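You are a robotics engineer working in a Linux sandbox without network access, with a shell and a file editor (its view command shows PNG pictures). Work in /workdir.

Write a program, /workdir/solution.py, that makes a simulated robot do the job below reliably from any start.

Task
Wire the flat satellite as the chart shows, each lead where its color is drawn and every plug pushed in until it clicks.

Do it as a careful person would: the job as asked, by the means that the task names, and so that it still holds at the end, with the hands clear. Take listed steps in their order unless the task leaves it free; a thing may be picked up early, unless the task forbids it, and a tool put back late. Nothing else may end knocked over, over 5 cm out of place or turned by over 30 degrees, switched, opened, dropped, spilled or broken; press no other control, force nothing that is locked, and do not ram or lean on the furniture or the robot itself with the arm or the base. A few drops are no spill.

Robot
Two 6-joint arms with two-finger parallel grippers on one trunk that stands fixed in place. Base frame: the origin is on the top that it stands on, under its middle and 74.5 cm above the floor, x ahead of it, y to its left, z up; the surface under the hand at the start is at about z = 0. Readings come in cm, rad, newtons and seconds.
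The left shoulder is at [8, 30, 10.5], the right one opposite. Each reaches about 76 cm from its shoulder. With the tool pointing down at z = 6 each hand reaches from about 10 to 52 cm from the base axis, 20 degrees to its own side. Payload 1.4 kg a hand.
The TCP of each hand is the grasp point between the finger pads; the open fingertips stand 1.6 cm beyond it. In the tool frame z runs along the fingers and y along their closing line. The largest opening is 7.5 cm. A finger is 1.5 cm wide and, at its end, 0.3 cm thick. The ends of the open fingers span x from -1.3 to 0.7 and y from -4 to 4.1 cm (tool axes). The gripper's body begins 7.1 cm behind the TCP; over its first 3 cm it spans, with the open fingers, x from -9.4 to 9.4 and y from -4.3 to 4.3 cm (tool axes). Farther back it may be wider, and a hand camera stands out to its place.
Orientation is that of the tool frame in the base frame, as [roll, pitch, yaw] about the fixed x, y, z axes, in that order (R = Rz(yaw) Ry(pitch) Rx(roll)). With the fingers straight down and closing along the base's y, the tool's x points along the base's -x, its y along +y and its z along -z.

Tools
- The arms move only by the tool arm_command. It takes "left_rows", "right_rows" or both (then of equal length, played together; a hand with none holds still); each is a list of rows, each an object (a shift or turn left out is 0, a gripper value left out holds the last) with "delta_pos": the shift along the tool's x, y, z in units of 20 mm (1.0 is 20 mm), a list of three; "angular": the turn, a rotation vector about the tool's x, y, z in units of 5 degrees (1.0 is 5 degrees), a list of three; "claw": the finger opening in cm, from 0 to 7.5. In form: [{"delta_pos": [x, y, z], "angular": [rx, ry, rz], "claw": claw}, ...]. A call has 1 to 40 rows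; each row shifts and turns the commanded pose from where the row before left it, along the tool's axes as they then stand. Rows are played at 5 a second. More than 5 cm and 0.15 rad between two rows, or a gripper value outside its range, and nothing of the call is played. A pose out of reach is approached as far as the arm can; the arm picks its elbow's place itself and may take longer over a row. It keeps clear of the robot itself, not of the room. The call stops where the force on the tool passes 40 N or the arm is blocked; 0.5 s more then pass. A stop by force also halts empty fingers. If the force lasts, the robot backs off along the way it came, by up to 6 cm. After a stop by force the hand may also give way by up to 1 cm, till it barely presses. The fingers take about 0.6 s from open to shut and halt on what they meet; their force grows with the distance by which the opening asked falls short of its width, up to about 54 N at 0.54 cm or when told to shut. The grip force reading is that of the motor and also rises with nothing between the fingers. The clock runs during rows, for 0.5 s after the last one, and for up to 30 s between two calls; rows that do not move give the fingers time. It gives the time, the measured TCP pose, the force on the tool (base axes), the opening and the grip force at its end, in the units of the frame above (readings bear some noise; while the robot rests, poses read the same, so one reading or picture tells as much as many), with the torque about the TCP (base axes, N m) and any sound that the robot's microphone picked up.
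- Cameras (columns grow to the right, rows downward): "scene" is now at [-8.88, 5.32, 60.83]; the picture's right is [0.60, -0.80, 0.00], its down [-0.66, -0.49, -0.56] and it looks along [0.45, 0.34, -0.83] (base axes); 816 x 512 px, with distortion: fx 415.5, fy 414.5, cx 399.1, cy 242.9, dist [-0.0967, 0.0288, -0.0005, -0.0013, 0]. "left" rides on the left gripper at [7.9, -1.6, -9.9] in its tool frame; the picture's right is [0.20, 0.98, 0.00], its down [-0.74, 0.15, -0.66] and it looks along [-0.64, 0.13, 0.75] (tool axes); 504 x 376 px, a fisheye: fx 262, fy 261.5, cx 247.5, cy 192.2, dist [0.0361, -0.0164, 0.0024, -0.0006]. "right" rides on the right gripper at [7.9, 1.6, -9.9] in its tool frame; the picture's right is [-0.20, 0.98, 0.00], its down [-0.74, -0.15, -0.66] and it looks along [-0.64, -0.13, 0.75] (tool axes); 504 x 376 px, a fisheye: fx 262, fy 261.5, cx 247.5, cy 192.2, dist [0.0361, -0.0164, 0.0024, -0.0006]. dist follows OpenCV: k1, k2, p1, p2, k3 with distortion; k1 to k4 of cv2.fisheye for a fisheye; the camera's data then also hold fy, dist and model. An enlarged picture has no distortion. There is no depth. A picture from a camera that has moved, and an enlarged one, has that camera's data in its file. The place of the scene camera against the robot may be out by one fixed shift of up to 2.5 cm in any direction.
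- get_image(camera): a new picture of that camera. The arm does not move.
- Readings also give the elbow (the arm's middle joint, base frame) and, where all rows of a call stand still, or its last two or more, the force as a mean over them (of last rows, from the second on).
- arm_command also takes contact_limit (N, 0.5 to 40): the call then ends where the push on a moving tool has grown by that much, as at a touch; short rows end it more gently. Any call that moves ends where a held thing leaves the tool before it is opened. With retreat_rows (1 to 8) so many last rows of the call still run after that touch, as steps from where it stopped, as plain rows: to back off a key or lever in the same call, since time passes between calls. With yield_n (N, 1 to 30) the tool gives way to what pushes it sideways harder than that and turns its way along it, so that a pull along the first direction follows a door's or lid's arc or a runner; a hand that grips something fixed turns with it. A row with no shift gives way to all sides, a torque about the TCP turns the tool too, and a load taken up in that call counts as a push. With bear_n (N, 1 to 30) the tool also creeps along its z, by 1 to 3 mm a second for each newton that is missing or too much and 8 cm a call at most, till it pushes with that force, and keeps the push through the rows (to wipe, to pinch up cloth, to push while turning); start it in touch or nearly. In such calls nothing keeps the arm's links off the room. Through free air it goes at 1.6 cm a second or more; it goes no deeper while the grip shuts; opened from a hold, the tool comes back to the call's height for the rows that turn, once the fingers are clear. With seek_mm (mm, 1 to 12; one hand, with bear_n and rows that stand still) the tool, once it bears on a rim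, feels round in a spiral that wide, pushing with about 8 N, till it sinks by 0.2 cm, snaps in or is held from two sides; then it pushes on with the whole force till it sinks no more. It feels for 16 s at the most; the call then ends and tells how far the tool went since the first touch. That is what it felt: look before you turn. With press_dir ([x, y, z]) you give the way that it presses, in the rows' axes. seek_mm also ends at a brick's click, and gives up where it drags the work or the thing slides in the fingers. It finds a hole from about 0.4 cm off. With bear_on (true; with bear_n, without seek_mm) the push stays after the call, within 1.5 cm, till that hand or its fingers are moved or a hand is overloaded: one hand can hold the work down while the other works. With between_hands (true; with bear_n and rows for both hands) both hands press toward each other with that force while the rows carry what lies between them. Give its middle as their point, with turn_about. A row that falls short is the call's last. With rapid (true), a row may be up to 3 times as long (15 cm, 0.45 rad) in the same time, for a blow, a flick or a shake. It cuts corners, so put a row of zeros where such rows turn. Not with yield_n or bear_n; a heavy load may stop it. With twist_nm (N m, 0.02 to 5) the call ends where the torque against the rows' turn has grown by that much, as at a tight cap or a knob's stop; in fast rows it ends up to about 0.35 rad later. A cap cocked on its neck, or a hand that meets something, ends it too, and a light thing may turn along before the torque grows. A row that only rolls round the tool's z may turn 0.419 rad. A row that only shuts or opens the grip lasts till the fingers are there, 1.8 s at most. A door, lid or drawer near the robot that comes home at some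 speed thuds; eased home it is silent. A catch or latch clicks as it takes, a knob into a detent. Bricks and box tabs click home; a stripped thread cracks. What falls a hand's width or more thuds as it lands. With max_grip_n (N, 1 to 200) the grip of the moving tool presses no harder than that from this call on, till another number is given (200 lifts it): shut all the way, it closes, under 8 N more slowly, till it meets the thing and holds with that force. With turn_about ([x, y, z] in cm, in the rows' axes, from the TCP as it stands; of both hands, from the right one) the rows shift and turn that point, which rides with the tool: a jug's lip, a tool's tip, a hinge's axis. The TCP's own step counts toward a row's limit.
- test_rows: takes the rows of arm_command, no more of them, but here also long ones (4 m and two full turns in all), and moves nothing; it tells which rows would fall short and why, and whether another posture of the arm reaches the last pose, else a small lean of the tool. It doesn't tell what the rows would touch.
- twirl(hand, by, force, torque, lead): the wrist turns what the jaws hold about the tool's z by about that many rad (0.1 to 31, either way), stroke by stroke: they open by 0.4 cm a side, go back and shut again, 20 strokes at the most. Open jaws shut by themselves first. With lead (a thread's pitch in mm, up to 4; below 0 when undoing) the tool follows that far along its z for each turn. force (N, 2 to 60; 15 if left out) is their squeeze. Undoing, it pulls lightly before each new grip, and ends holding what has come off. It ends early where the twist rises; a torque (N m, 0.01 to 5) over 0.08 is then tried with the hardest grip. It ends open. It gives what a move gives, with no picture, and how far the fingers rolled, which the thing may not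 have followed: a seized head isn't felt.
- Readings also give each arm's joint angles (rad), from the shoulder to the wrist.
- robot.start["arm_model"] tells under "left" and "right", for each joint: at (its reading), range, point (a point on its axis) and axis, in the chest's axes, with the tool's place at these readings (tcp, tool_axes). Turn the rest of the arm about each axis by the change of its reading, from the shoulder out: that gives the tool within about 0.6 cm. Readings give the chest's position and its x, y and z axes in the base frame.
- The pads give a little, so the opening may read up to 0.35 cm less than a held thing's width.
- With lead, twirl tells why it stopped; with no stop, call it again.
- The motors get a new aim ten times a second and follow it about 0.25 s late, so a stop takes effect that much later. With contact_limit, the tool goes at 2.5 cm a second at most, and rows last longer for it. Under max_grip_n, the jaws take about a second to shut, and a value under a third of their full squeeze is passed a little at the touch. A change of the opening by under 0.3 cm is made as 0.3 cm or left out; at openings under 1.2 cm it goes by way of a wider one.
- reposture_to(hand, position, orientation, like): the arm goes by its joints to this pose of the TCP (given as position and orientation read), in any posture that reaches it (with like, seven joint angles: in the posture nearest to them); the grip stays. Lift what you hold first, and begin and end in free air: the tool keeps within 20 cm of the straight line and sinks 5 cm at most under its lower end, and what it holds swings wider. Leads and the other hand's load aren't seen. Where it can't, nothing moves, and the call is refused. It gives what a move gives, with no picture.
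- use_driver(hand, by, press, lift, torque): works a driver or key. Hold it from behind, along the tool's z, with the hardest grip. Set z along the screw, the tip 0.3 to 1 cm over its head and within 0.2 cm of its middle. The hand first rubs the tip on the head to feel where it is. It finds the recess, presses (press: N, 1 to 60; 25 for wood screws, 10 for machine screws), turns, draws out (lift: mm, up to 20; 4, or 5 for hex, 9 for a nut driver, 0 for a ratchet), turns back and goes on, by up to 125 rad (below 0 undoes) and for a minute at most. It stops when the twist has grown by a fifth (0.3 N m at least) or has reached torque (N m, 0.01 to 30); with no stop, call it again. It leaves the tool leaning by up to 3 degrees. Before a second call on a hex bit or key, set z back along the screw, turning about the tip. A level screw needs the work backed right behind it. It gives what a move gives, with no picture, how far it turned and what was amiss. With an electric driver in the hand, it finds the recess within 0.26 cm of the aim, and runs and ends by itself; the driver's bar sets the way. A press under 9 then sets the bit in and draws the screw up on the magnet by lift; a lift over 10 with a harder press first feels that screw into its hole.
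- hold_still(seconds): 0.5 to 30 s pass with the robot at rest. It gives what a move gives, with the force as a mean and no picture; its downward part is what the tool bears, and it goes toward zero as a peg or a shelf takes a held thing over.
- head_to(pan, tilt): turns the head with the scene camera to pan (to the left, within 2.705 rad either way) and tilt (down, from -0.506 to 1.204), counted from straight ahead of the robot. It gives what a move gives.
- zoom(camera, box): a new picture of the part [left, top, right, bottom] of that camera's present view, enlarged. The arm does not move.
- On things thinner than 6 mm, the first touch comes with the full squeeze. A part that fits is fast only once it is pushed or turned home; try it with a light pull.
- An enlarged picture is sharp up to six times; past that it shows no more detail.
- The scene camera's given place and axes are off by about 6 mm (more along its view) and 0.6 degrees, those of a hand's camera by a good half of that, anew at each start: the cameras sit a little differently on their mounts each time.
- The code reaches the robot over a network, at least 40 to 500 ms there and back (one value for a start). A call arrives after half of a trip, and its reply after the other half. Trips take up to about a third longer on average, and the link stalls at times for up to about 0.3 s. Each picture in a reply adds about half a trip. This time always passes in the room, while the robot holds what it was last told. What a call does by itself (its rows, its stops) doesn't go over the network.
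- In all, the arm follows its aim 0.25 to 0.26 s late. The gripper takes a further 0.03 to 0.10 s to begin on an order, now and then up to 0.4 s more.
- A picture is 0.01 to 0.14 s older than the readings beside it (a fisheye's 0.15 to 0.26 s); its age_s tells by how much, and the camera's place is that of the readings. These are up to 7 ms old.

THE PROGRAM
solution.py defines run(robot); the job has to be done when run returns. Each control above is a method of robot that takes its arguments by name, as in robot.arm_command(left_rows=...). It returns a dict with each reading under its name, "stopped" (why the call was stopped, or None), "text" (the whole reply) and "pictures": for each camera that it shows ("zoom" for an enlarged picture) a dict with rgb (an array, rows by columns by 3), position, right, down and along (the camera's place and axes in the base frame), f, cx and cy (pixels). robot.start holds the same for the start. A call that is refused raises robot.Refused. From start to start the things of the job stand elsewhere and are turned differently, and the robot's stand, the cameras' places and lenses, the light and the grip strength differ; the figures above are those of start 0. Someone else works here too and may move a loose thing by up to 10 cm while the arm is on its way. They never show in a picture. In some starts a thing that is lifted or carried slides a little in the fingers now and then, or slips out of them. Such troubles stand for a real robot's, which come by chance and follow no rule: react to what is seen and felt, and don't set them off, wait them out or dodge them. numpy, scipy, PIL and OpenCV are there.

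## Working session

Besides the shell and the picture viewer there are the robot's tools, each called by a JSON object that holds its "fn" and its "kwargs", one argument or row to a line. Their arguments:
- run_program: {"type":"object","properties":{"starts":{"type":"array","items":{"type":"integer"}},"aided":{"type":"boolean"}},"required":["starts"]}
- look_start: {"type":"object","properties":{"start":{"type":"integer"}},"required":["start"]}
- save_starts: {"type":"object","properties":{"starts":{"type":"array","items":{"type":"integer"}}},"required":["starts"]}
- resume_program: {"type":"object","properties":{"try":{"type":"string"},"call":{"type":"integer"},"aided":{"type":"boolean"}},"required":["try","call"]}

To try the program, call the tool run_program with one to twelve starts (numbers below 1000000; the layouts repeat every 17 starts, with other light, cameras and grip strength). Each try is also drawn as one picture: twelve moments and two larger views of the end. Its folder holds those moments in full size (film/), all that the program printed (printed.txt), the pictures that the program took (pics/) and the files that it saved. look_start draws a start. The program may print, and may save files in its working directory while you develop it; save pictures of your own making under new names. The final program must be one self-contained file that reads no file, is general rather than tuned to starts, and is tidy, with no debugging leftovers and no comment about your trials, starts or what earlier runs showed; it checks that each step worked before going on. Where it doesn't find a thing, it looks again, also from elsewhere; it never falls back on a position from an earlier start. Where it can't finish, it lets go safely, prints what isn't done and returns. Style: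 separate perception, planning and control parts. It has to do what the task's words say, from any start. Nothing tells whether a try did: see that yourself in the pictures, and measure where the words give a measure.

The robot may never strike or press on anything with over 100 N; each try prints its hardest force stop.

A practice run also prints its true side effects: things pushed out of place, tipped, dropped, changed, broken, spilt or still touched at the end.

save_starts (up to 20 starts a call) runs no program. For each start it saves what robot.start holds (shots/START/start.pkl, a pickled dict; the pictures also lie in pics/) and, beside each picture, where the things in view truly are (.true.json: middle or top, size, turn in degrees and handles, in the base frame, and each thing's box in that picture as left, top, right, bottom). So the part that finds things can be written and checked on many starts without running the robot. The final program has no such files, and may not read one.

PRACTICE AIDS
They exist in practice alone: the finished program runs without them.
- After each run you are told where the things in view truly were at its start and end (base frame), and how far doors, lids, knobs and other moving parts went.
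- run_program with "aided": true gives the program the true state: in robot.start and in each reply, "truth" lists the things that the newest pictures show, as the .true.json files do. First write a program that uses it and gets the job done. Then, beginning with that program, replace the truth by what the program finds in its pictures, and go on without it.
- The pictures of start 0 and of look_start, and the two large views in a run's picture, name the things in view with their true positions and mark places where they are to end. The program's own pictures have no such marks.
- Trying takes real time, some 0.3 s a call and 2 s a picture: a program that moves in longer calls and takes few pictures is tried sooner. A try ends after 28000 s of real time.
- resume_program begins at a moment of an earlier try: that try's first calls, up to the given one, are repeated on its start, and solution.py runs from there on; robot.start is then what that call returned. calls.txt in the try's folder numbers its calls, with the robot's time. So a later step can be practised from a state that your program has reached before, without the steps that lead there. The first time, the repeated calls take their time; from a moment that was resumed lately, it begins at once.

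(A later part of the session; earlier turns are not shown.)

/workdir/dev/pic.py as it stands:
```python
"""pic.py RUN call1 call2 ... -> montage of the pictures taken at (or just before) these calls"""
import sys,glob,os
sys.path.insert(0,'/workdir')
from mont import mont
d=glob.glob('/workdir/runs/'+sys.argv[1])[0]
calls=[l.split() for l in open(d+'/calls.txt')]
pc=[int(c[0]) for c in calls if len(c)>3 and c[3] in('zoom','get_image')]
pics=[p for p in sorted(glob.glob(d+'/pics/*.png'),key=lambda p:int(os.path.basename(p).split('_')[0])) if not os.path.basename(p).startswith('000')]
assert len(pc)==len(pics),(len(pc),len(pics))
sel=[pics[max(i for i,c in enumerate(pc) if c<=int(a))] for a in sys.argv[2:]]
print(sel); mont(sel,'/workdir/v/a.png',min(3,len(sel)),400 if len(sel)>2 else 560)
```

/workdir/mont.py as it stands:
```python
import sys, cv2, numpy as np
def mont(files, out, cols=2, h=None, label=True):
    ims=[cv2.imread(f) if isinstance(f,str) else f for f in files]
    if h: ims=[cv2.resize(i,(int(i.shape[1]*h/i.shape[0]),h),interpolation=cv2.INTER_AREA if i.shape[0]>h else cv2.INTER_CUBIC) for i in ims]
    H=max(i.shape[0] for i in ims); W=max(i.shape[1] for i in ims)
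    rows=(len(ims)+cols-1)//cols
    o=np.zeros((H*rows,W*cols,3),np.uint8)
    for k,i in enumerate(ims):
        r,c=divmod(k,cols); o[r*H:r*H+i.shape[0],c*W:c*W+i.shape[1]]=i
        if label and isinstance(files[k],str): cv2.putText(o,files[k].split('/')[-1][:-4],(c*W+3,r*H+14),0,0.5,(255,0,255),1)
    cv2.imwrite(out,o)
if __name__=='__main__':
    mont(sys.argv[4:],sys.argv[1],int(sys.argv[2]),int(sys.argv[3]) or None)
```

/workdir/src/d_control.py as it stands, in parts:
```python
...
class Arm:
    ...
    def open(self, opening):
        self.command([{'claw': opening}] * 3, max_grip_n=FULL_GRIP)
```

View /workdir/runs/022_start14/film.png

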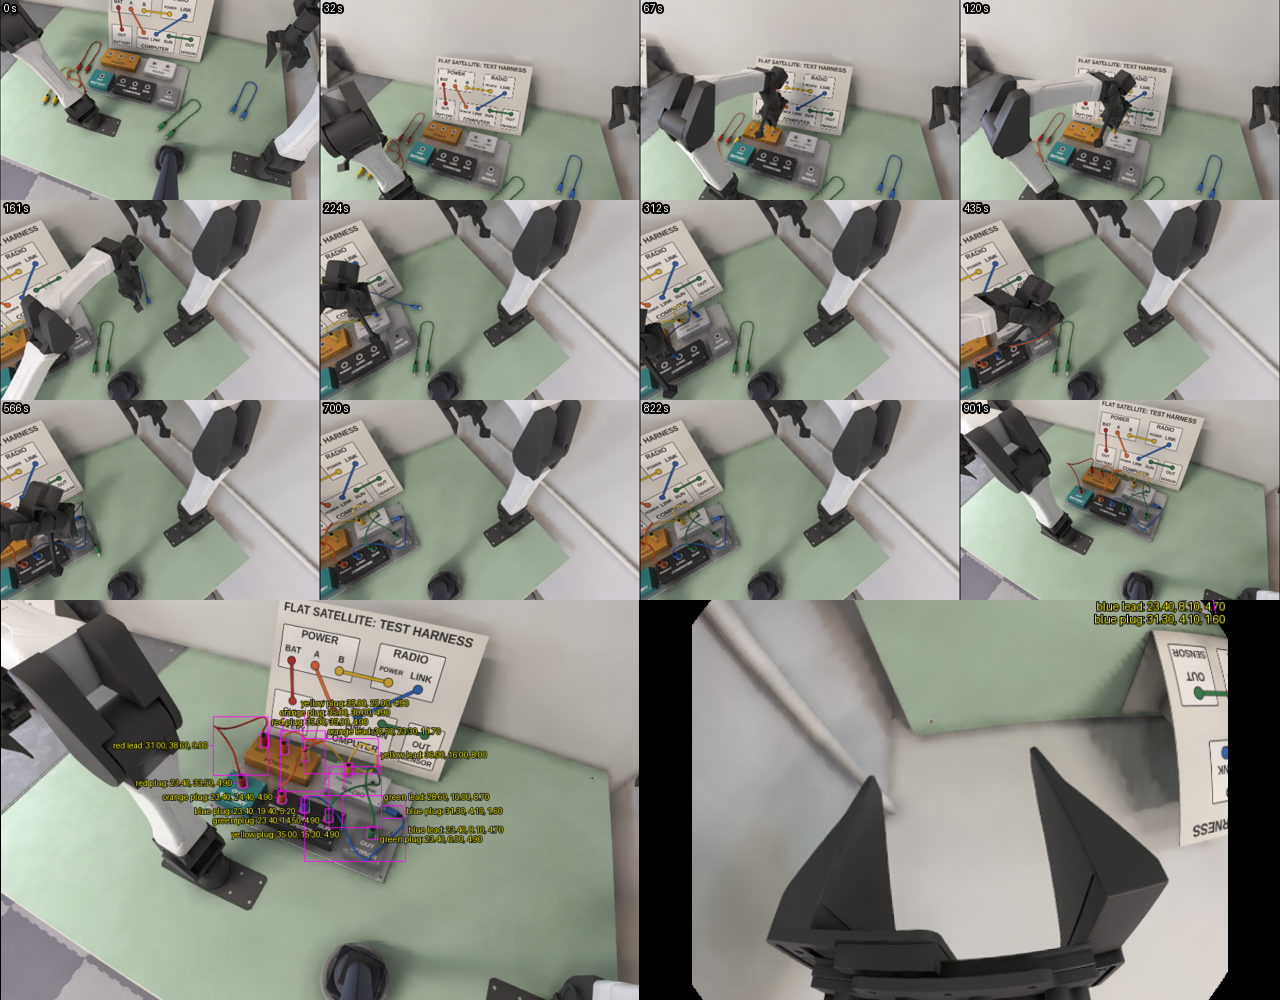

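```bash
cd /workdir; for f in runs/022_*/log.txt; do echo "## $f"; grep -n -B2 "heard\|passed its limit at\|held thing left\|was blocked" $f | grep -v "^--\|With the" | cut -c1-210; done; grep -h inspect runs/022_*/log.txt | awk '{print $(NF-2),$NF}' | sort -k2 -n | head -20 | tr '\n' ';'
```

```text
## runs/022_start0/log.txt
354-832s #447 hand sees red [28.46 25.94  1.24] yaw 87 s0.33 TRUE [27.6, 25.6, 1.3] yaw 88 tilt 90; 
355-835s #449 refine [28.56 25.69  0.74] d [ 0.1  -0.26 -0.51] yaw 88 rise 0 [0.76 0.37 0.37]  TRUE [27.6, 25.6, 1.3] yaw 88 tilt 90
356:   #451 ['stopped in row 3 (left hand): the force on the tool passed its limit at 42 N (the readings are from after the stop); the commanded pose is now the measured one']
## runs/022_start1/log.txt
334-678s #436 refine [17.77 29.9   0.43] d [ 0.06  0.09 -0.15] yaw -159 rise 2 [1.  0.2 1. ]  TRUE [16.1, 30.2, 0.8] yaw -159 tilt 90
335-682s #439 down err [0.11 0.05 0.29] held [0.86 0.18 1.38] th 80 F [5.5, 3.5, 22.1]
336:   #440 ['stopped in row 1 (left hand): the force on the tool passed its limit at 40 N (the readings are from after the stop); the commanded pose is now the measured one']
## runs/022_start10/log.txt
## runs/022_start11/log.txt
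## runs/022_start14/log.txt
209-435s #266  tip err [ 2.46  1.61 -0.28] lag [  2.9   2.9   1.4  -6.4 -18.7   3.7] w 1.39
210-436s #267  tip err [ 2.55  1.1  -0.83] lag [  2.7   1.8   0.5  -4.3 -16.9   3.1] w 1.39
211:   heard pop
## runs/022_start2/log.txt
## runs/022_start4/log.txt
66-129s #81  tip err [0.11 0.97 0.23] lag [ 0.7  0.3 -0.2  2.9 -2.3  0.4] w 1.46
67-131s #82  tip err [-0.01  0.9   0.29] lag [ 0.8  0.4  0.2  4.  -4.4  0.9] w 1.46
68:   #83 ['stopped in row 4 (left hand): the held thing left the tool; the commanded pose is now the measured one']
101-The yellow plug clicked into RADIO POWER.
102-194s #123 ========= blue ['RADIO LINK', 'COMPUTER LINK'] real 416
103:   #124 ["stopped in row 14 (left hand): the arm was blocked (arm near the robot's body); the commanded pose is now the measured one"]
## runs/022_start5/log.txt
366-848s #504 refine [17.12 37.42  0.44] d [0.07 0.   0.02] yaw 140 rise 1 [1.   0.33 1.  ]  TRUE [17.6, 37.4, 0.8] yaw -220 tilt 90
367-853s #507 down err [ 0.05 -0.11  0.26] held [0.87 0.06 1.37] th 79 F [4.8, -6.3, 22.8]
368:   #508 ['stopped in row 1 (left hand): the force on the tool passed its limit at 40 N (the readings are from after the stop); the commanded pose is now the measured one']
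## runs/022_start7/log.txt
## runs/022_start9/log.txt
207-443s #254 wall (-3.0, -17.0, -1.5707963267948966)
208-449s #256 held [ 0.86 -0.05  1.03] th 92.6 [0.81 0.28 0.4 ] w 1.36 at [22.58  5.58  5.36] tilt 71 TRUE [21.9, 6.1, 5.4] yaw -90 tilt 71
209:   #259 ['stopped in row 2 (left hand): the force on the tool passed its limit at 40 N (the readings are from after the stop); the commanded pose is now the measured one']
0.57 -0.24;0.32 0.22;0.43 0.22;0.00 0.26;0.00 0.27;0.00 0.27;0.63 0.27;0.50 0.28;0.50 0.28;0.24 0.29;0.25 0.29;0.31 0.29;0.48 0.29;0.51 0.30;0.28 0.31;0.31 0.31;0.32 0.31;0.32 0.31;0.39 0.32;0.41 0.34;
```

```bash
cd /workdir; sed -n '200,222p' runs/022_start9/log.txt | cut -c1-200; echo; sed -n 198,212p runs/022_start14/log.txt | cut -c1-200; grep -h "down err" runs/022_*/log.txt | sed 's/.*F \[//; s/\]//' | awk -F, '{print int($3)}' | sort -n | tr '\n' ' '; echo; grep -h inspect runs/022_start9/log.txt | head -10; python3 dev/pic.py 022_start9 249 256 264
```

```text
428s #246 hand sees orange [15.92 42.62  0.59] yaw 156 s0.47 TRUE [15.0, 42.3, 0.8] yaw -26 tilt 90; 
428s #246 grasp left (True, 0, 0, 0, 0) [15.92 42.62  0.59]
433s #248 sight 24 [-0.06  0.16  0.05] [ 0.64  0.23 -0.03]
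433s #248 offsets [ 0.19 -0.41  0.05 -2.24  2.21  3.1 ] [24.37 19.59  3.6 ]
433s #248 hand sees orange [15.98 42.47  0.41] yaw 154 s0.54 TRUE [15.0, 42.3, 0.8] yaw -26 tilt 90; [34.05 35.59  0.39] yaw 162 s0.19 TRUE [23.4, 24.5, 4.9] yaw -163 tilt 1; 
436s #250 refine [15.92 42.49  0.65] d [-0.05  0.02  0.24] yaw 155 rise 3 [1.   0.22 1.  ]  TRUE [15.0, 42.3, 0.8] yaw -26 tilt 90
439s #252 down err [0.   0.04 0.19] held [ 0.83 -0.04  0.99] th 92 F [1.1, 0.0, 12.3]
443s #254 wall (-3.0, -17.0, -1.5707963267948966)
449s #256 held [ 0.86 -0.05  1.03] th 92.6 [0.81 0.28 0.4 ] w 1.36 at [22.58  5.58  5.36] tilt 71 TRUE [21.9, 6.1, 5.4] yaw -90 tilt 71
   #259 ['stopped in row 2 (left hand): the force on the tool passed its limit at 40 N (the readings are from after the stop); the commanded pose is now the measured one']
With the orange lead: the left arm stopped in row 2 (left hand): the force on the tool passed its limit at 40 N (the readings are from after the stop); the commanded pose is now the measured one.
456s #261 lay [19.83 46.17  2.01]
470s #267 ========= orange ['POWER A'] real 1003
470s #267 resync [-1.68 -3.26 -4.35  3.61  0.45 -0.48]
472s #269 sight 29 [ 0.05 -0.01 -0.04] [ 0.57  0.12 -0.1 ]
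472s #269 offsets [ 0.15 -0.38  0.01 -2.22  2.18  3.08] [24.38 19.59  3.6 ]
472s #269 hand sees orange [19.2  41.49  0.88] yaw -130 s0.59 TRUE [18.4, 41.4, 0.8] yaw -111 tilt 90; [29.75 34.36  0.43] yaw -8 s0.22 TRUE [23.4, 24.5, 4.9] yaw -163 tilt 0; 
472s #269 grasp left (True, -0.2, 0, 0, 0) [19.2  41.49  0.88]
475s #271 sight 17 [-0.07  0.08  0.1 ] [ 0.26  0.36 -0.11]
475s #271 hand sees orange [19.14 41.49  0.95] yaw -130 s0.60 TRUE [18.4, 41.4, 0.8] yaw -111 tilt 90; [33.12 23.59  0.86] yaw 82 s0.17 TRUE [23.4, 24.5, 4.9] yaw -163 tilt 0; 
478s #273 refine [19.11 41.49  0.99] d [-0.03  0.    0.04] yaw -129 rise 8 [1.   0.19 1.  ]  TRUE [18.4, 41.4, 0.8] yaw -111 tilt 90
481s #275 down err [0.13 0.07 0.06] held [0.96 0.06 1.03] th 86 F [1.4, 2.2, 7.5]
485s #277 wall (-3.0, 18.2, 1.5707963267948966)

405s #249 ========= orange ['POWER A'] real 851
408s #251 sight 27 [-0.01  0.05  0.04] [0.79 0.69 0.06]
408s #251 hand sees orange [15.14 38.01  0.89] yaw -161 s0.47 TRUE [15.6, 37.6, 0.9] yaw 14 tilt 84; 
408s #251 grasp left (True, -0.2, 0, -0.35, -0.55) [15.14 38.01  0.89]
412s #253 sight 31 [-0.18 -0.2   0.02] [ 0.28  0.52 -0.24]
412s #253 offsets [-0.1  -0.57  0.39  0.43 -0.16 -2.25] [23.17 19.6   3.6 ]
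412s #253 hand sees orange [15.07 37.65  0.97] yaw -163 s0.59 TRUE [15.6, 37.6, 0.9] yaw 14 tilt 84; [30.94 23.22  4.19] yaw 139 s0.19 TRUE [23.4, 24.5, 4.9] yaw -163 tilt 1; 
414s #255 refine [15.11 37.68  0.93] d [ 0.04  0.03 -0.04] yaw -162 rise 0 [1.   0.24 1.  ]  TRUE [15.6, 37.6, 0.9] yaw 14 tilt 84
417s #257 down err [0.05 0.35 0.25] held [ 0.82 -0.52  1.87] th 79 F [2.0, 6.7, 10.6]
421s #259 wall (-3.0, -17.0, -1.5707963267948966)
427s #261 held [ 1.16 -0.07  1.64] th 80.6 [0.95 0.27 0.8 ] w 1.34 at [23.17  3.67  7.07] tilt 67 TRUE [23.7, 4.0, 6.9] yaw -102 tilt 66
435s #266  tip err [ 2.46  1.61 -0.28] lag [  2.9   2.9   1.4  -6.4 -18.7   3.7] w 1.39
436s #267  tip err [ 2.55  1.1  -0.83] lag [  2.7   1.8   0.5  -4.3 -16.9   3.1] w 1.39
   heard pop
438s #268  tip err [-1.22  0.89 -1.19] lag [ 1.3  0.6 -0.7 -5.8 -7.4  1.8] w 1.42
0 0 0 0 0 1 1 1 1 1 1 1 1 2 2 2 2 2 2 2 3 3 3 3 3 4 4 4 4 4 4 4 4 5 5 5 5 5 5 6 6 6 6 6 6 6 6 6 7 7 7 7 7 7 7 7 7 7 7 7 7 8 8 8 8 8 8 8 8 8 8 9 9 9 9 9 9 9 10 10 10 10 10 11 11 11 11 12 12 12 12 12 12 12 12 12 12 12 13 13 13 13 13 13 14 14 14 14 14 15 15 15 15 16 16 17 17 17 18 18 20 20 22 22 22 23 24 
1107s #623 inspect POWER B ring 0.44 plug 0.49
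1107s #623 inspect RADIO POWER ring 0.41 plug 0.49
1107s #623 inspect RADIO LINK ring 0.00 plug 0.27
1107s #623 inspect COMPUTER LINK ring 0.55 plug 0.45
1107s #623 inspect COMPUTER POWER ring 0.54 plug 0.41
1107s #623 inspect POWER A ring 0.43 plug 0.37
1107s #623 inspect SENSOR OUT ring 0.44 plug 0.44
1107s #623 inspect COMPUTER SUN ring 0.46 plug 0.54
1107s #623 inspect BATTERY OUT ring 0.44 plug 0.39
1202s #666 inspect POWER B ring 0.45 plug 0.48
['/workdir/runs/022_start9/pics/288_left.png', '/workdir/runs/022_start9/pics/297_zoom.png', '/workdir/runs/022_start9/pics/302_left.png']
```

View /workdir/v/a.png

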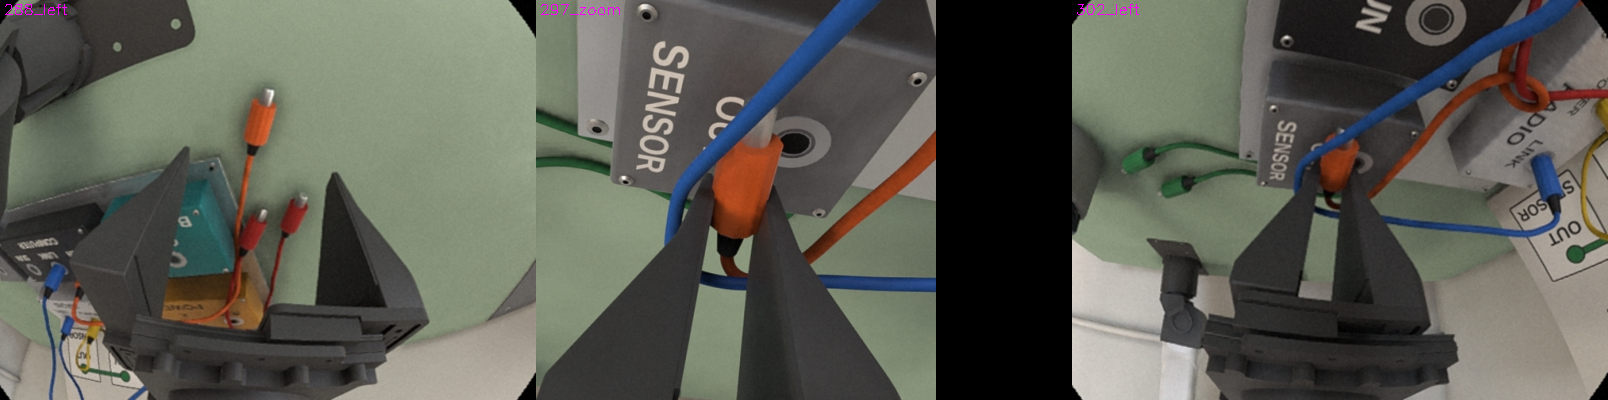

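```bash
cd /workdir; python3 - <<'E'
import glob,sys,os
from mont import mont
fs=[]
for s in (0,4,7,9):
    d=f'runs/022_start{s}'
    calls=[l.split() for l in open(d+'/calls.txt')]
    pc=[int(c[0]) for c in calls if len(c)>3 and c[3] in('zoom','get_image')]
    pics=[p for p in sorted(glob.glob(d+'/pics/*.png'),key=lambda p:int(os.path.basename(p).split('_')[0])) if not os.path.basename(p).startswith('000')]
    c=[int(l.split()[1][1:]) for l in open(d+'/log.txt') if ' inspect ' in l][0]
    fs.append(pics[pc.index(c)])
mont(fs,'v/a.png',2,500)
E
for s in 0 7 4; do echo "## $s"; grep -v "  push \| aim \| sight \|offsets\| tip err\|before push" runs/022_start$s/log.txt | grep -A400 -m1 "=== orange" | grep "====\|With\|clicked\|wall\|grasp\|lay\|hand sees" | cut -c1-170 | head -42; done
```

```text
## 0
415s #224 ========= orange ['POWER A', 'COMPUTER POWER'] real 820
419s #226 hand sees orange [16.81 51.36  1.02] yaw 152 s0.23 TRUE [16.3, 51.0, 0.8] yaw -209 tilt 89; 
419s #226 grasp left (True, -0.2, 0, 0, 0) [16.81 51.36  1.02]
424s #228 hand sees orange [16.93 51.44  1.02] yaw 151 s0.60 TRUE [16.3, 51.0, 0.8] yaw -209 tilt 89; [17.8  53.69  1.03] yaw 167 s0.48 TRUE [17.2, 53.3, 0.8] yaw -194 ti
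434s #234 wall (-3.0, 18.2, 1.5707963267948966)
The orange plug clicked into COMPUTER POWER.
529s #286 ========= orange ['POWER A'] real 1060
531s #288 hand sees orange [22.92 45.    0.53] yaw 127 s0.36 TRUE [22.1, 44.4, 1.0] yaw -250 tilt 78; [26.43 22.4   4.51] yaw -108 s0.12 TRUE [23.4, 24.5, 4.9] yaw -163 t
531s #288 grasp left (True, -0.2, 0, 0, 0) [22.92 45.    0.53]
537s #290 hand sees orange [22.53 44.54  1.14] yaw 122 s0.38 TRUE [21.8, 44.2, 1.1] yaw -245 tilt 76; 
550s #297 wall (-3.0, 18.2, 1.5707963267948966)
With the orange lead: the plug does not turn upright in this grip.
559s #301 lay [23.21 46.4   2.63]
570s #306 ========= orange ['POWER A'] real 1147
572s #308 hand sees orange [21.64 46.    0.77] yaw -172 s0.43 TRUE [21.0, 45.7, 0.8] yaw -174 tilt 90; 
572s #308 grasp left (True, -0.2, 0, 0, 0) [21.64 46.    0.77]
576s #310 hand sees orange [21.54 45.96  0.92] yaw -174 s0.61 TRUE [21.0, 45.7, 0.8] yaw -174 tilt 90; 
587s #316 wall (-3.0, -17.0, -1.5707963267948966)
The orange plug clicked into POWER A.
645s #346 ========= green ['COMPUTER SUN', 'SENSOR OUT'] real 1354
648s #348 hand sees green [15.37 -7.28  0.79] yaw -170 s0.50 TRUE [14.4, -6.7, 0.8] yaw -169 tilt 90; [ 16.08 -11.62   0.72] yaw -172 s0.45 TRUE [15.1, -10.8, 0.8] yaw -1
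648s #348 grasp left (True, -0.2, 0, 0, 0) [15.37 -7.28  0.79]
654s #350 hand sees green [ 16.05 -10.98   0.9 ] yaw -168 s0.41 TRUE [15.1, -10.8, 0.8] yaw -169 tilt 90; [15.26 -6.82  1.18] yaw -169 s0.36 TRUE [14.4, -6.7, 0.8] yaw -1
667s #358 wall (-3.0, -17.0, -1.5707963267948966)
The green plug clicked into SENSOR OUT.
718s #386 ========= green ['COMPUTER SUN'] real 1473
721s #388 hand sees green [16.91 -9.72  1.03] yaw -148 s0.50 TRUE [16.0, -9.3, 0.8] yaw -149 tilt 90; 
721s #388 grasp left (True, -0.2, 0, 0, 0) [16.91 -9.72  1.03]
727s #390 hand sees green [16.88 -9.45  1.04] yaw -148 s0.45 TRUE [16.0, -9.3, 0.8] yaw -149 tilt 90; 
737s #396 wall (-3.0, -17.0, -1.5707963267948966)
The green plug clicked into COMPUTER SUN.
796s #428 ========= red ['POWER BAT', 'BATTERY OUT'] real 1627
799s #430 hand sees red [[29.2, 26.8, 1.5], [27.6, 25.6, 1.3]]
820s #443 grasp left (True, -0.2, 0, -0.35, 0) [27.04 24.71  4.1 ]
830s #445 hand sees red [28.39 25.93  1.22] yaw 87 s0.39 TRUE [27.6, 25.6, 1.3] yaw 88 tilt 90; 
832s #447 hand sees red [28.46 25.94  1.24] yaw 87 s0.33 TRUE [27.6, 25.6, 1.3] yaw 88 tilt 90; 
With the red lead: the left arm stopped in row 3 (left hand): the force on the tool passed its limit at 42 N (the readings are from after the stop); the commanded pose is
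841s #452 ========= red ['POWER BAT', 'BATTERY OUT'] real 1712
845s #454 hand sees red [30.11 27.19  1.3 ] yaw 96 s0.28 TRUE [29.2, 26.8, 1.6] yaw -235 tilt 80; 
874s #469 hand sees red [30.17 27.22  1.12] yaw 96 s0.30 TRUE [29.2, 26.8, 1.6] yaw -235 tilt 80; 
879s #471 hand sees red [30.34 27.09  1.16] yaw 97 s0.37 TRUE [29.2, 26.8, 1.6] yaw -235 tilt 80; 
885s #473 hand sees red [29.97 27.38  1.2 ] yaw 95 s0.42 TRUE [29.2, 26.8, 1.6] yaw -235 tilt 80; 
## 7
378s #200 ========= orange ['POWER A', 'COMPUTER POWER'] real 802
383s #202 hand sees orange [ 7.36 48.79  1.08] yaw 166 s0.46 TRUE [9.7, 48.7, 0.8] yaw -195 tilt 90; [ 8.42 53.09  0.29] yaw 166 s0.43 TRUE [10.8, 52.7, 0.8] yaw -196 til
383s #202 grasp left (True, -0.2, 0, 0, 0) [ 7.36 48.79  1.08]
388s #204 hand sees orange [ 7.17 48.55  0.73] yaw 164 s0.51 TRUE [9.7, 48.7, 0.8] yaw -195 tilt 90; [ 8.25 52.55  0.85] yaw 165 s0.39 TRUE [10.8, 52.7, 0.8] yaw -196 til
400s #210 wall (-3.0, 18.2, 1.5707963267948966)
The orange plug clicked into COMPUTER POWER.
454s #239 ========= orange ['POWER A'] real 972
456s #241 hand sees orange [17.15 46.99  0.51] yaw 136 s0.59 TRUE [19.4, 46.9, 0.8] yaw -231 tilt 87; [28.67 27.79  0.69] yaw -68 s0.13 TRUE [23.4, 24.5, 4.9] yaw -159 ti
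456s #241 grasp left (True, -0.2, 0, 0, 0) [17.15 46.99  0.51]
463s #243 hand sees orange [16.7 46.7  0.7] yaw 135 s0.57 TRUE [19.4, 46.9, 0.8] yaw -231 tilt 87; 
474s #249 wall (-3.0, 18.2, 1.5707963267948966)
The orange plug clicked into POWER A.
534s #279 ========= green ['COMPUTER SUN', 'SENSOR OUT'] real 1154
538s #281 hand sees green [5.06 8.17 0.74] yaw -168 s0.49 TRUE [7.2, 8.9, 0.8] yaw -170 tilt 90; [5.75 4.1  0.9 ] yaw -171 s0.49 TRUE [7.9, 4.8, 0.8] yaw -170 tilt 90; 
538s #281 grasp left (True, -0.2, 0, 0, 0) [5.06 8.17 0.74]
544s #283 hand sees green [5.8  4.49 0.37] yaw -169 s0.43 TRUE [7.9, 4.8, 0.8] yaw -170 tilt 90; [4.94 8.65 0.67] yaw -169 s0.37 TRUE [7.2, 8.9, 0.8] yaw -170 tilt 90; 
556s #289 wall (-3.0, -17.0, -1.5707963267948966)
The green plug clicked into SENSOR OUT.
609s #317 ========= green ['COMPUTER SUN'] real 1308
612s #319 hand sees green [10.92  1.5   0.98] yaw -173 s0.52 TRUE [13.0, 2.2, 0.8] yaw -174 tilt 90; 
612s #319 grasp left (True, -0.1, -0.17, 0, 0) [10.92  1.5   0.98]
618s #321 hand sees green [10.9   1.95  0.35] yaw -173 s0.43 TRUE [13.0, 2.2, 0.8] yaw -174 tilt 90; 
621s #323 hand sees green [10.81  1.87  0.89] yaw -173 s0.32 TRUE [13.0, 2.2, 0.8] yaw -174 tilt 90; 
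632s #329 wall (-3.0, -17.0, -1.5707963267948966)
The green plug clicked into COMPUTER SUN.
692s #359 ========= red ['POWER BAT', 'BATTERY OUT'] real 1462
696s #361 hand sees red [26.38 31.    1.89] yaw -140 s0.30 TRUE [28.1, 31.0, 3.3] yaw 30 tilt 78; [20.82 40.27  0.84] yaw -166 s0.27 TRUE [23.4, 40.3, 0.7] yaw 12 tilt 90
696s #361 grasp left (True, -0.2, 0, 0, 0) [20.82 40.27  0.84]
701s #363 hand sees red [20.53 40.03  0.75] yaw -168 s0.46 TRUE [23.4, 40.3, 0.7] yaw 12 tilt 90; [25.75 30.38  2.32] yaw -145 s0.31 TRUE [28.1, 31.0, 3.3] yaw 30 tilt 78
714s #370 wall (-3.0, 18.2, 1.5707963267948966)
The red plug clicked into BATTERY OUT.
769s #400 ========= red ['POWER BAT'] real 1589
772s #402 hand sees red [25.67 30.3   1.92] yaw 50 s0.33 TRUE [27.9, 30.4, 2.5] yaw 57 tilt 68; 
800s #417 hand sees red [25.77 30.26  1.55] yaw 48 s0.33 TRUE [27.9, 30.4, 2.5] yaw 57 tilt 68; 
804s #419 hand sees red [25.62 30.5   1.92] yaw -137 s0.31 TRUE [27.9, 30.4, 2.5] yaw 57 tilt 68; 
810s #421 hand sees red [25.8  30.32  1.89] yaw 49 s0.31 TRUE [27.9, 30.4, 2.5] yaw 57 tilt 68; 
817s #423 hand sees red [[27.9, 30.4, 2.5], [23.4, 33.5, 4.9]]
823s #425 hand sees red [26.72 30.6   1.02] yaw 47 s0.32 TRUE [27.9, 30.4, 2.5] yaw 57 tilt 68; 
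830s #427 hand sees red [[27.9, 30.4, 2.5], [23.4, 33.5, 4.9]]
836s #429 hand sees red [[27.9, 30.4, 2.5], [23.4, 33.5, 4.9]]
843s #431 hand sees red [[27.9, 30.4, 2.5], [23.4, 33.5, 4.9]]
851s #433 hand sees red [[27.9, 30.4, 2.5], [23.4, 33.5, 4.9]]
## 4
366s #234 ========= orange ['POWER A', 'COMPUTER POWER'] real 795
370s #236 hand sees orange [ 9.56 47.58  0.62] yaw -165 s0.58 TRUE [11.3, 47.2, 0.8] yaw -167 tilt 90; [10.87 43.56  0.6 ] yaw -164 s0.57 TRUE [12.6, 43.1, 0.8] yaw -165 
370s #236 grasp left (True, -0.2, 0, 0, 0) [ 9.56 47.58  0.62]
373s #238 hand sees orange [10.74 43.26  0.68] yaw -165 s0.62 TRUE [12.6, 43.1, 0.8] yaw -165 tilt 90; [ 9.43 47.32  0.78] yaw -167 s0.62 TRUE [11.3, 47.2, 0.8] yaw -167 
382s #244 wall (-3.0, 18.2, 1.5707963267948966)
The orange plug clicked into COMPUTER POWER.
470s #309 ========= orange ['POWER A'] real 988
473s #311 hand sees orange [ 8.34 37.92  1.  ] yaw -172 s0.47 TRUE [10.0, 37.6, 0.9] yaw -6 tilt 81; 
480s #318 grasp left (True, 0, 0, 0, 0) [26.39 43.2   0.64]
487s #320 hand sees orange [ 8.12 37.92  1.11] yaw -0 s0.25 TRUE [10.0, 37.6, 1.0] yaw -6 tilt 81; [13.    0.57  0.53] yaw -84 s0.16 TRUE [18.4, 24.5, 4.9] yaw -151 tilt 
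With the orange lead: the orange plug is not where it was seen.
490s #321 ========= orange ['POWER A'] real 1019
496s #323 hand sees orange [ 8.36 37.92  0.91] yaw -173 s0.37 TRUE [10.0, 37.6, 0.9] yaw -2 tilt 84; 
510s #338 hand sees orange [ 8.4  37.92  0.81] yaw -173 s0.26 TRUE [10.0, 37.6, 0.9] yaw -2 tilt 84; 
514s #340 hand sees orange [ 8.48 37.92  0.78] yaw -174 s0.37 TRUE [10.0, 37.6, 0.9] yaw -2 tilt 84; 
518s #342 hand sees orange [[18.4, 24.5, 4.9], [10.0, 37.6, 0.9]]
520s #344 hand sees orange [[18.4, 24.5, 4.9], [10.0, 37.6, 0.9]]
523s #346 hand sees orange [[18.4, 24.5, 4.9]]
529s #348 hand sees orange [[18.4, 24.5, 4.9]]
532s #350 hand sees orange [[18.4, 24.5, 4.9]]
537s #352 hand sees orange [[18.4, 24.5, 4.9]]
539s #354 hand sees orange [[18.4, 24.5, 4.9]]
With the orange lead: no orange plug was found where it can be taken.
539s #354 ========= orange ['POWER A'] real 1093
545s #356 hand sees orange [ 8.39 37.89  1.04] yaw -172 s0.22 TRUE [10.0, 37.6, 0.9] yaw -2 tilt 84; 
558s #371 hand sees orange [ 8.45 37.87  1.16] yaw -173 s0.27 TRUE [10.0, 37.6, 0.9] yaw -2 tilt 84; 
562s #373 hand sees orange [ 8.49 37.9   0.96] yaw -174 s0.40 TRUE [10.0, 37.6, 0.9] yaw -2 tilt 84; 
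566s #375 hand sees orange [17.37 24.65  4.49] yaw -17 s0.13 TRUE [18.4, 24.5, 4.9] yaw -151 tilt 1; 
570s #377 hand sees orange [[18.4, 24.5, 4.9], [10.0, 37.6, 0.9]]
573s #379 hand sees orange [[18.4, 24.5, 4.9]]
579s #381 hand sees orange [[18.4, 24.5, 4.9]]
581s #383 hand sees orange [[18.4, 24.5, 4.9]]
586s #385 hand sees orange [[18.4, 24.5, 4.9]]
588s #387 hand sees orange [[18.4, 24.5, 4.9]]
With the orange lead: no orange plug was found where it can be taken.
588s #387 ========= orange ['POWER A'] real 1172
592s #389 hand sees orange [[18.4, 24.5, 4.9], [10.0, 37.6, 0.9]]
600s #396 grasp left (True, 0, 0, 0, 0) [26.26 43.11  0.69]
606s #398 hand sees orange [ 8.45 38.    1.  ] yaw -175 s0.35 TRUE [10.0, 37.6, 0.8] yaw 0 tilt 86; 
With the orange lead: the orange plug is not where it was seen.
610s #399 ========= orange ['POWER A'] real 1204
615s #401 hand sees orange [ 8.36 38.    0.97] yaw -173 s0.23 TRUE [10.0, 37.6, 0.8] yaw 0 tilt 86; 
```

View /workdir/v/a.png

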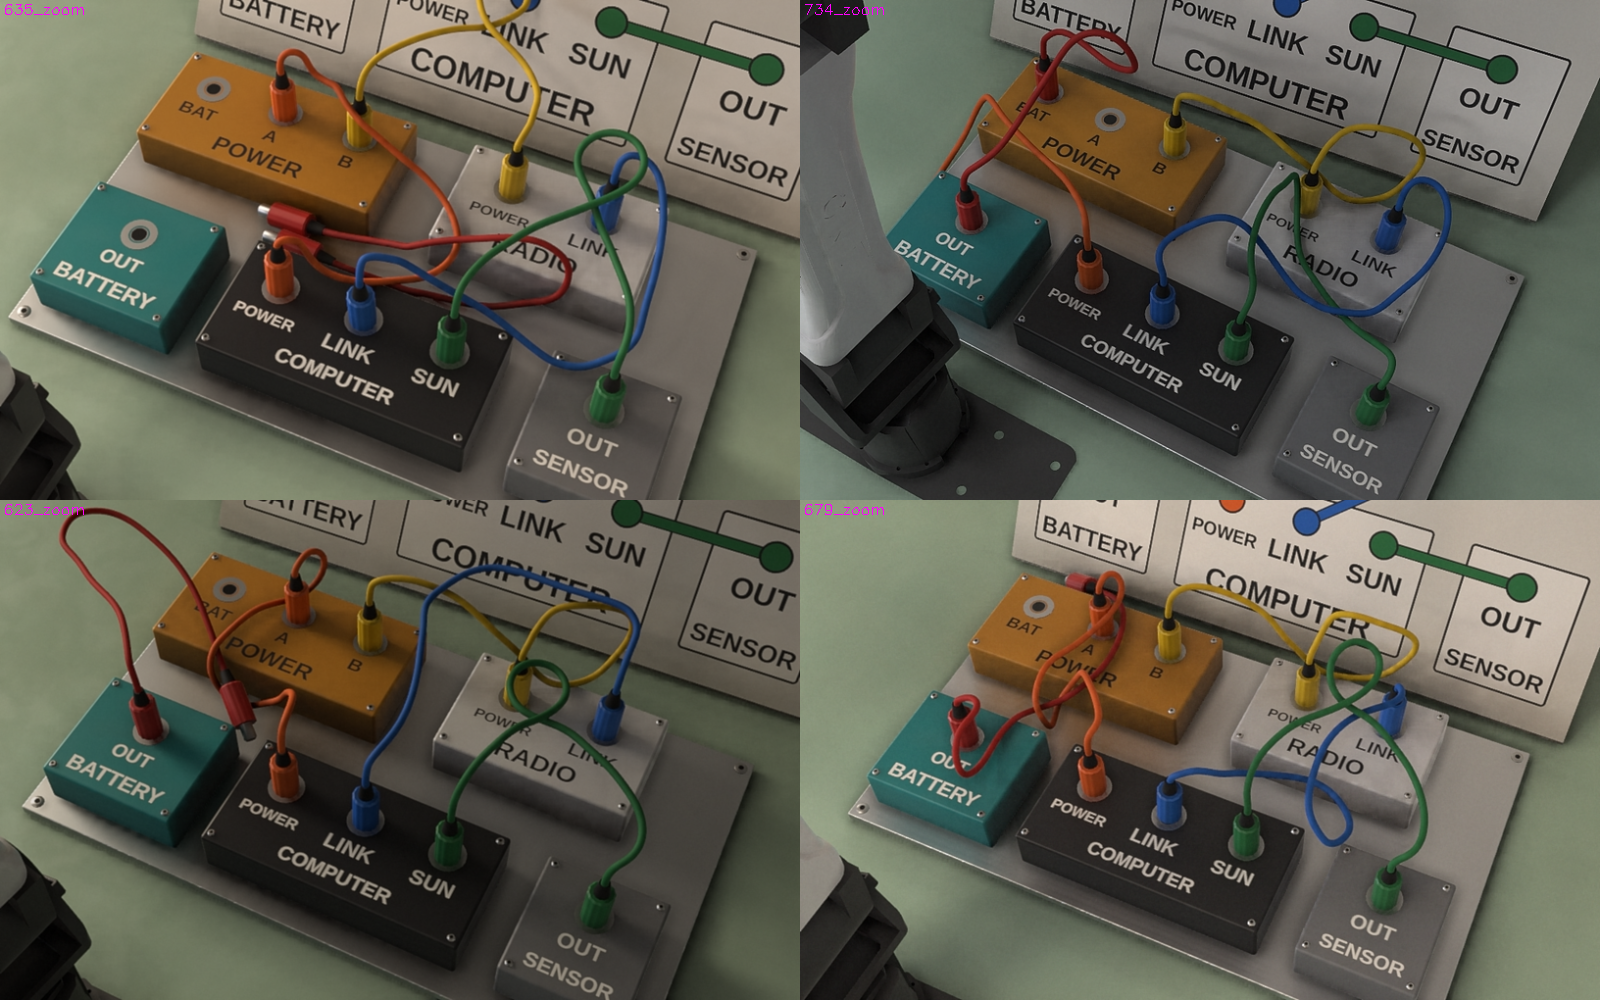

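```bash
cd /workdir && wc -l src/*.py && cat src/a_geometry.py
```

```text
  176 src/a_geometry.py
  507 src/b_perception.py
  292 src/c_planning.py
  177 src/d_control.py
  486 src/e_job.py
   83 src/z_debug.py
 1721 total
"""Wires the flat satellite as its chart shows.

Each plug is picked up lying, tipped upright against the side of a box, steered over its socket by the
hand camera and pushed in until it clicks. Lengths are in cm, angles in rad, forces in N.
"""
import copy
import itertools
import re

import cv2
import numpy as np
from scipy.optimize import least_squares
from scipy.spatial.transform import Rotation

# ======================================================================================================
# The things of the job, and geometry
# ======================================================================================================

# Board frame: origin in the COMPUTER LINK socket on the lids, x to the back, y to the left.
# The sockets are listed as the chart draws them: back row, then front row, each from left to right.
SOCKETS = {
    'POWER BAT': (11.6, 15.5), 'POWER A': (11.6, 10.5), 'POWER B': (11.6, 5.5),
    'RADIO POWER': (11.6, -4.2), 'RADIO LINK': (11.6, -9.8), 'BATTERY OUT': (0, 14),
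    'COMPUTER POWER': (0, 5), 'COMPUTER LINK': (0, 0), 'COMPUTER SUN': (0, -5), 'SENSOR OUT': (0, -13.5)}
BOXES = {
    'POWER': (6.6, 14.0, 2.8, 18.2), 'RADIO': (6.6, 14.0, -13.0, -1.0), 'BATTERY': (-5.0, 2.4, 9.8, 18.2),
    'COMPUTER': (-5.0, 2.4, -7.7, 7.7), 'SENSOR': (-5.0, 2.4, -17.0, -10.0)}
LID_COLORS = {'POWER': (190, 125, 35), 'RADIO': (200, 200, 205), 'BATTERY': (40, 130, 135),
              'COMPUTER': (45, 45, 48), 'SENSOR': (110, 112, 120)}
LID_Z, RING_RADIUS = 3.6, 1.05
BOARD_AREA = (-7.0, 16.0, -19.0, 20.0)
CHART_FOOT, CHART_LEAN, CHART_HEIGHT, CHART_HALF_WIDTH = 16.0, 0.6, 27.0, 22.0

# Plug frame: origin in the middle of the colored body, z toward the pin.
BODY_R, BODY_END, PIN_R, PIN_END = 0.74, 1.3, 0.395, 2.3
RELIEF_R, RELIEF_END = (0.43, 0.29), -2.3
# Hue range in degrees and least saturation of each lead color.
HUES = {'red': (-14, 10.5, 0.45), 'orange': (11, 25, 0.45), 'yellow': (38, 60, 0.45),
        'green': (112, 160, 0.33), 'blue': (203, 235, 0.42)}

# One finger near its end, in the tool frame; y counts outward from its pad.
FINGER = np.array([[0.6, 0, 1.6], [-0.5, 0, 1.6], [-2.7, 0, -1], [0.6, 0, -1],
                   [0.6, 0.24, 1.6], [-0.5, 0.24, 1.6], [-2.7, 0.8, -1], [0.6, 0.75, -1]])
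UP = np.array([0.0, 0.0, 1.0])
DOWN = np.diag([-1.0, 1.0, -1.0])


def unit(v):
    return np.asarray(v, float) / np.linalg.norm(v)


def rotv(v):
    return cv2.Rodrigues(np.asarray(v, float))[0]


def rvec(R):
    return Rotation.from_matrix(R).as_rotvec()


def Rx(a):
    return rotv([a, 0, 0])


def Ry(a):
    return rotv([0, a, 0])


def Rz(a):
    return rotv([0, 0, a])


def heading(v):
    return np.arctan2(v[1], v[0])


def wrap(angle):
    return (angle + np.pi) % (2 * np.pi) - np.pi


class Pose:
    """A frame; `a @ b` takes a pose or points given in it to the outer frame."""

    def __init__(self, p, R=np.eye(3)):
        self.p, self.R = np.array(p, float), np.array(R, float)

    def __matmul__(self, other):
        if isinstance(other, Pose):
            return Pose(self.p + self.R @ other.p, self.R @ other.R)
        return np.asarray(other, float) @ self.R.T + self.p

    def inv(self):
        return Pose(-self.R.T @ self.p, self.R.T)

    def moved(self, shift):
        return Pose(self.p + shift, self.R)

    def toward(self, other, share):
        return Pose(self.p + share * (other.p - self.p), self.R @ rotv(share * rvec(self.R.T @ other.R)))

    def apart(self, other):
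        """Distance and angle to another pose."""
        return np.linalg.norm(self.p - other.p), np.linalg.norm(rvec(self.R.T @ other.R))


def plug_pose(middle, yaw, rise=0.0):
    """A plug whose pin points along the yaw, and above the level by the rise."""
    return Pose(middle, Rz(yaw) @ Ry(np.pi / 2 - rise))


def underside(plug):
    """Height of a plug's lowest point."""
    rise = plug.R[2, 2]
    rims = ((PIN_END, PIN_R), (BODY_END, BODY_R), (-BODY_END, BODY_R))
    return plug.p[2] + min(z * rise - radius * np.sqrt(1 - rise ** 2) for z, radius in rims)


def socket_point(name, height=0.0):
    return np.array([*SOCKETS[name], height])


class Kinematics:
    """One arm, from the robot's own model of it. A joint truly stands at its reading plus its offset."""
    JOINTS = [0, 1, 3, 4, 5, 6]
    STIFFNESS = np.array([8000, 8000, 8000, 1000, 1000, 1000])  # N cm per rad

    def __init__(self, model, chest):
        self.at, self.range, axes, points = (np.array(model[key])[self.JOINTS] for key in ('at', 'range', 'axis', 'point'))
        self.axes, self.points = axes / np.linalg.norm(axes, axis=1, keepdims=True), points + chest
        self.tool = Pose(np.add(model['tcp'], chest), Rotation.from_matrix(np.transpose(model['tool_axes'])).as_matrix())
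        base, shoulder, elbow, bend, side, roll = self.points
        wrist = side + self.axes[4] * ((roll - side) @ self.axes[4])
        self.sign, self.base = np.sign(self.axes[0, 2]), base[:2]
        self.shoulder = np.array([np.linalg.norm((shoulder - base)[:2]), shoulder[2]])
        self.lengths = np.linalg.norm([elbow - shoulder, bend - elbow, wrist - bend], axis=1)
        forearm = (bend - elbow) @ Rz(self.sign * self.at[0])
        self.crook = self.at[1] + self.at[2] - np.arctan2(forearm[0], forearm[2])
        self.wrist = self.tool.inv() @ wrist
        self.offsets = np.zeros(6)

    def pose(self, joints):
        pose = self.tool
        for point, axis, angle in zip(self.points[::-1], self.axes[::-1], (joints - self.at)[::-1]):
            turn = rotv(axis * angle)
            pose = Pose(point - turn @ point, turn) @ pose
        return pose

    def joints(self, pose):
        """Joint angles for a tool pose, limits aside; NaN where it is too far."""
        wrist = pose @ self.wrist
        azimuth = heading(wrist[:2] - self.base)
        R = Rz(-azimuth) @ pose.R
        pitch, side = np.arctan2(R[0, 2], R[2, 2]) % (2 * np.pi), np.arcsin(np.clip(R[1, 2], -1, 1))
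        roll = heading((Ry(pitch - np.pi) @ Rx(side) @ DOWN).T @ R[:, 0])
        upper, fore, link = self.lengths
        out, up = [np.linalg.norm(wrist[:2] - self.base), wrist[2]] - self.shoulder - link * np.array([np.sin(pitch), np.cos(pitch)])
        cosine = (out ** 2 + up ** 2 - upper ** 2 - fore ** 2) / (2 * upper * fore)
        bend = np.arccos(cosine) if abs(cosine) < 0.98 else np.nan
        shoulder = np.arctan2(out, up) - np.arctan2(fore * np.sin(bend), upper + fore * np.cos(bend))
        elbow = bend + self.crook
        return np.array([self.sign * azimuth, shoulder, elbow, pitch - shoulder - elbow, np.pi / 2 - self.sign * side, self.sign * roll])

    def lead_for(self, joints, point, force):
        """How far the command must lead the joints for this point of the tool to press with that force."""
        here = self.pose(joints) @ point
        return np.array([(self.pose(joints + step) @ point - here) @ force for step in 1e-4 * np.eye(6)]) / 1e-4 / self.STIFFNESS

    def margin(self, joints):
        """How far the true joints are from their nearest limit."""
        low, high = self.range.T + self.offsets
        return np.nan_to_num(np.min([joints - low, high - joints]), nan=-1.0)

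    def upper_arm(self, joints):
        """Shoulder and elbow."""
        out, up = self.shoulder[:, None] + np.outer([np.sin(joints[1]), np.cos(joints[1])], [0, self.lengths[0]])
        azimuth = self.sign * joints[0]
        return np.c_[self.base + np.outer(out, [np.cos(azimuth), np.sin(azimuth)]), up]
```

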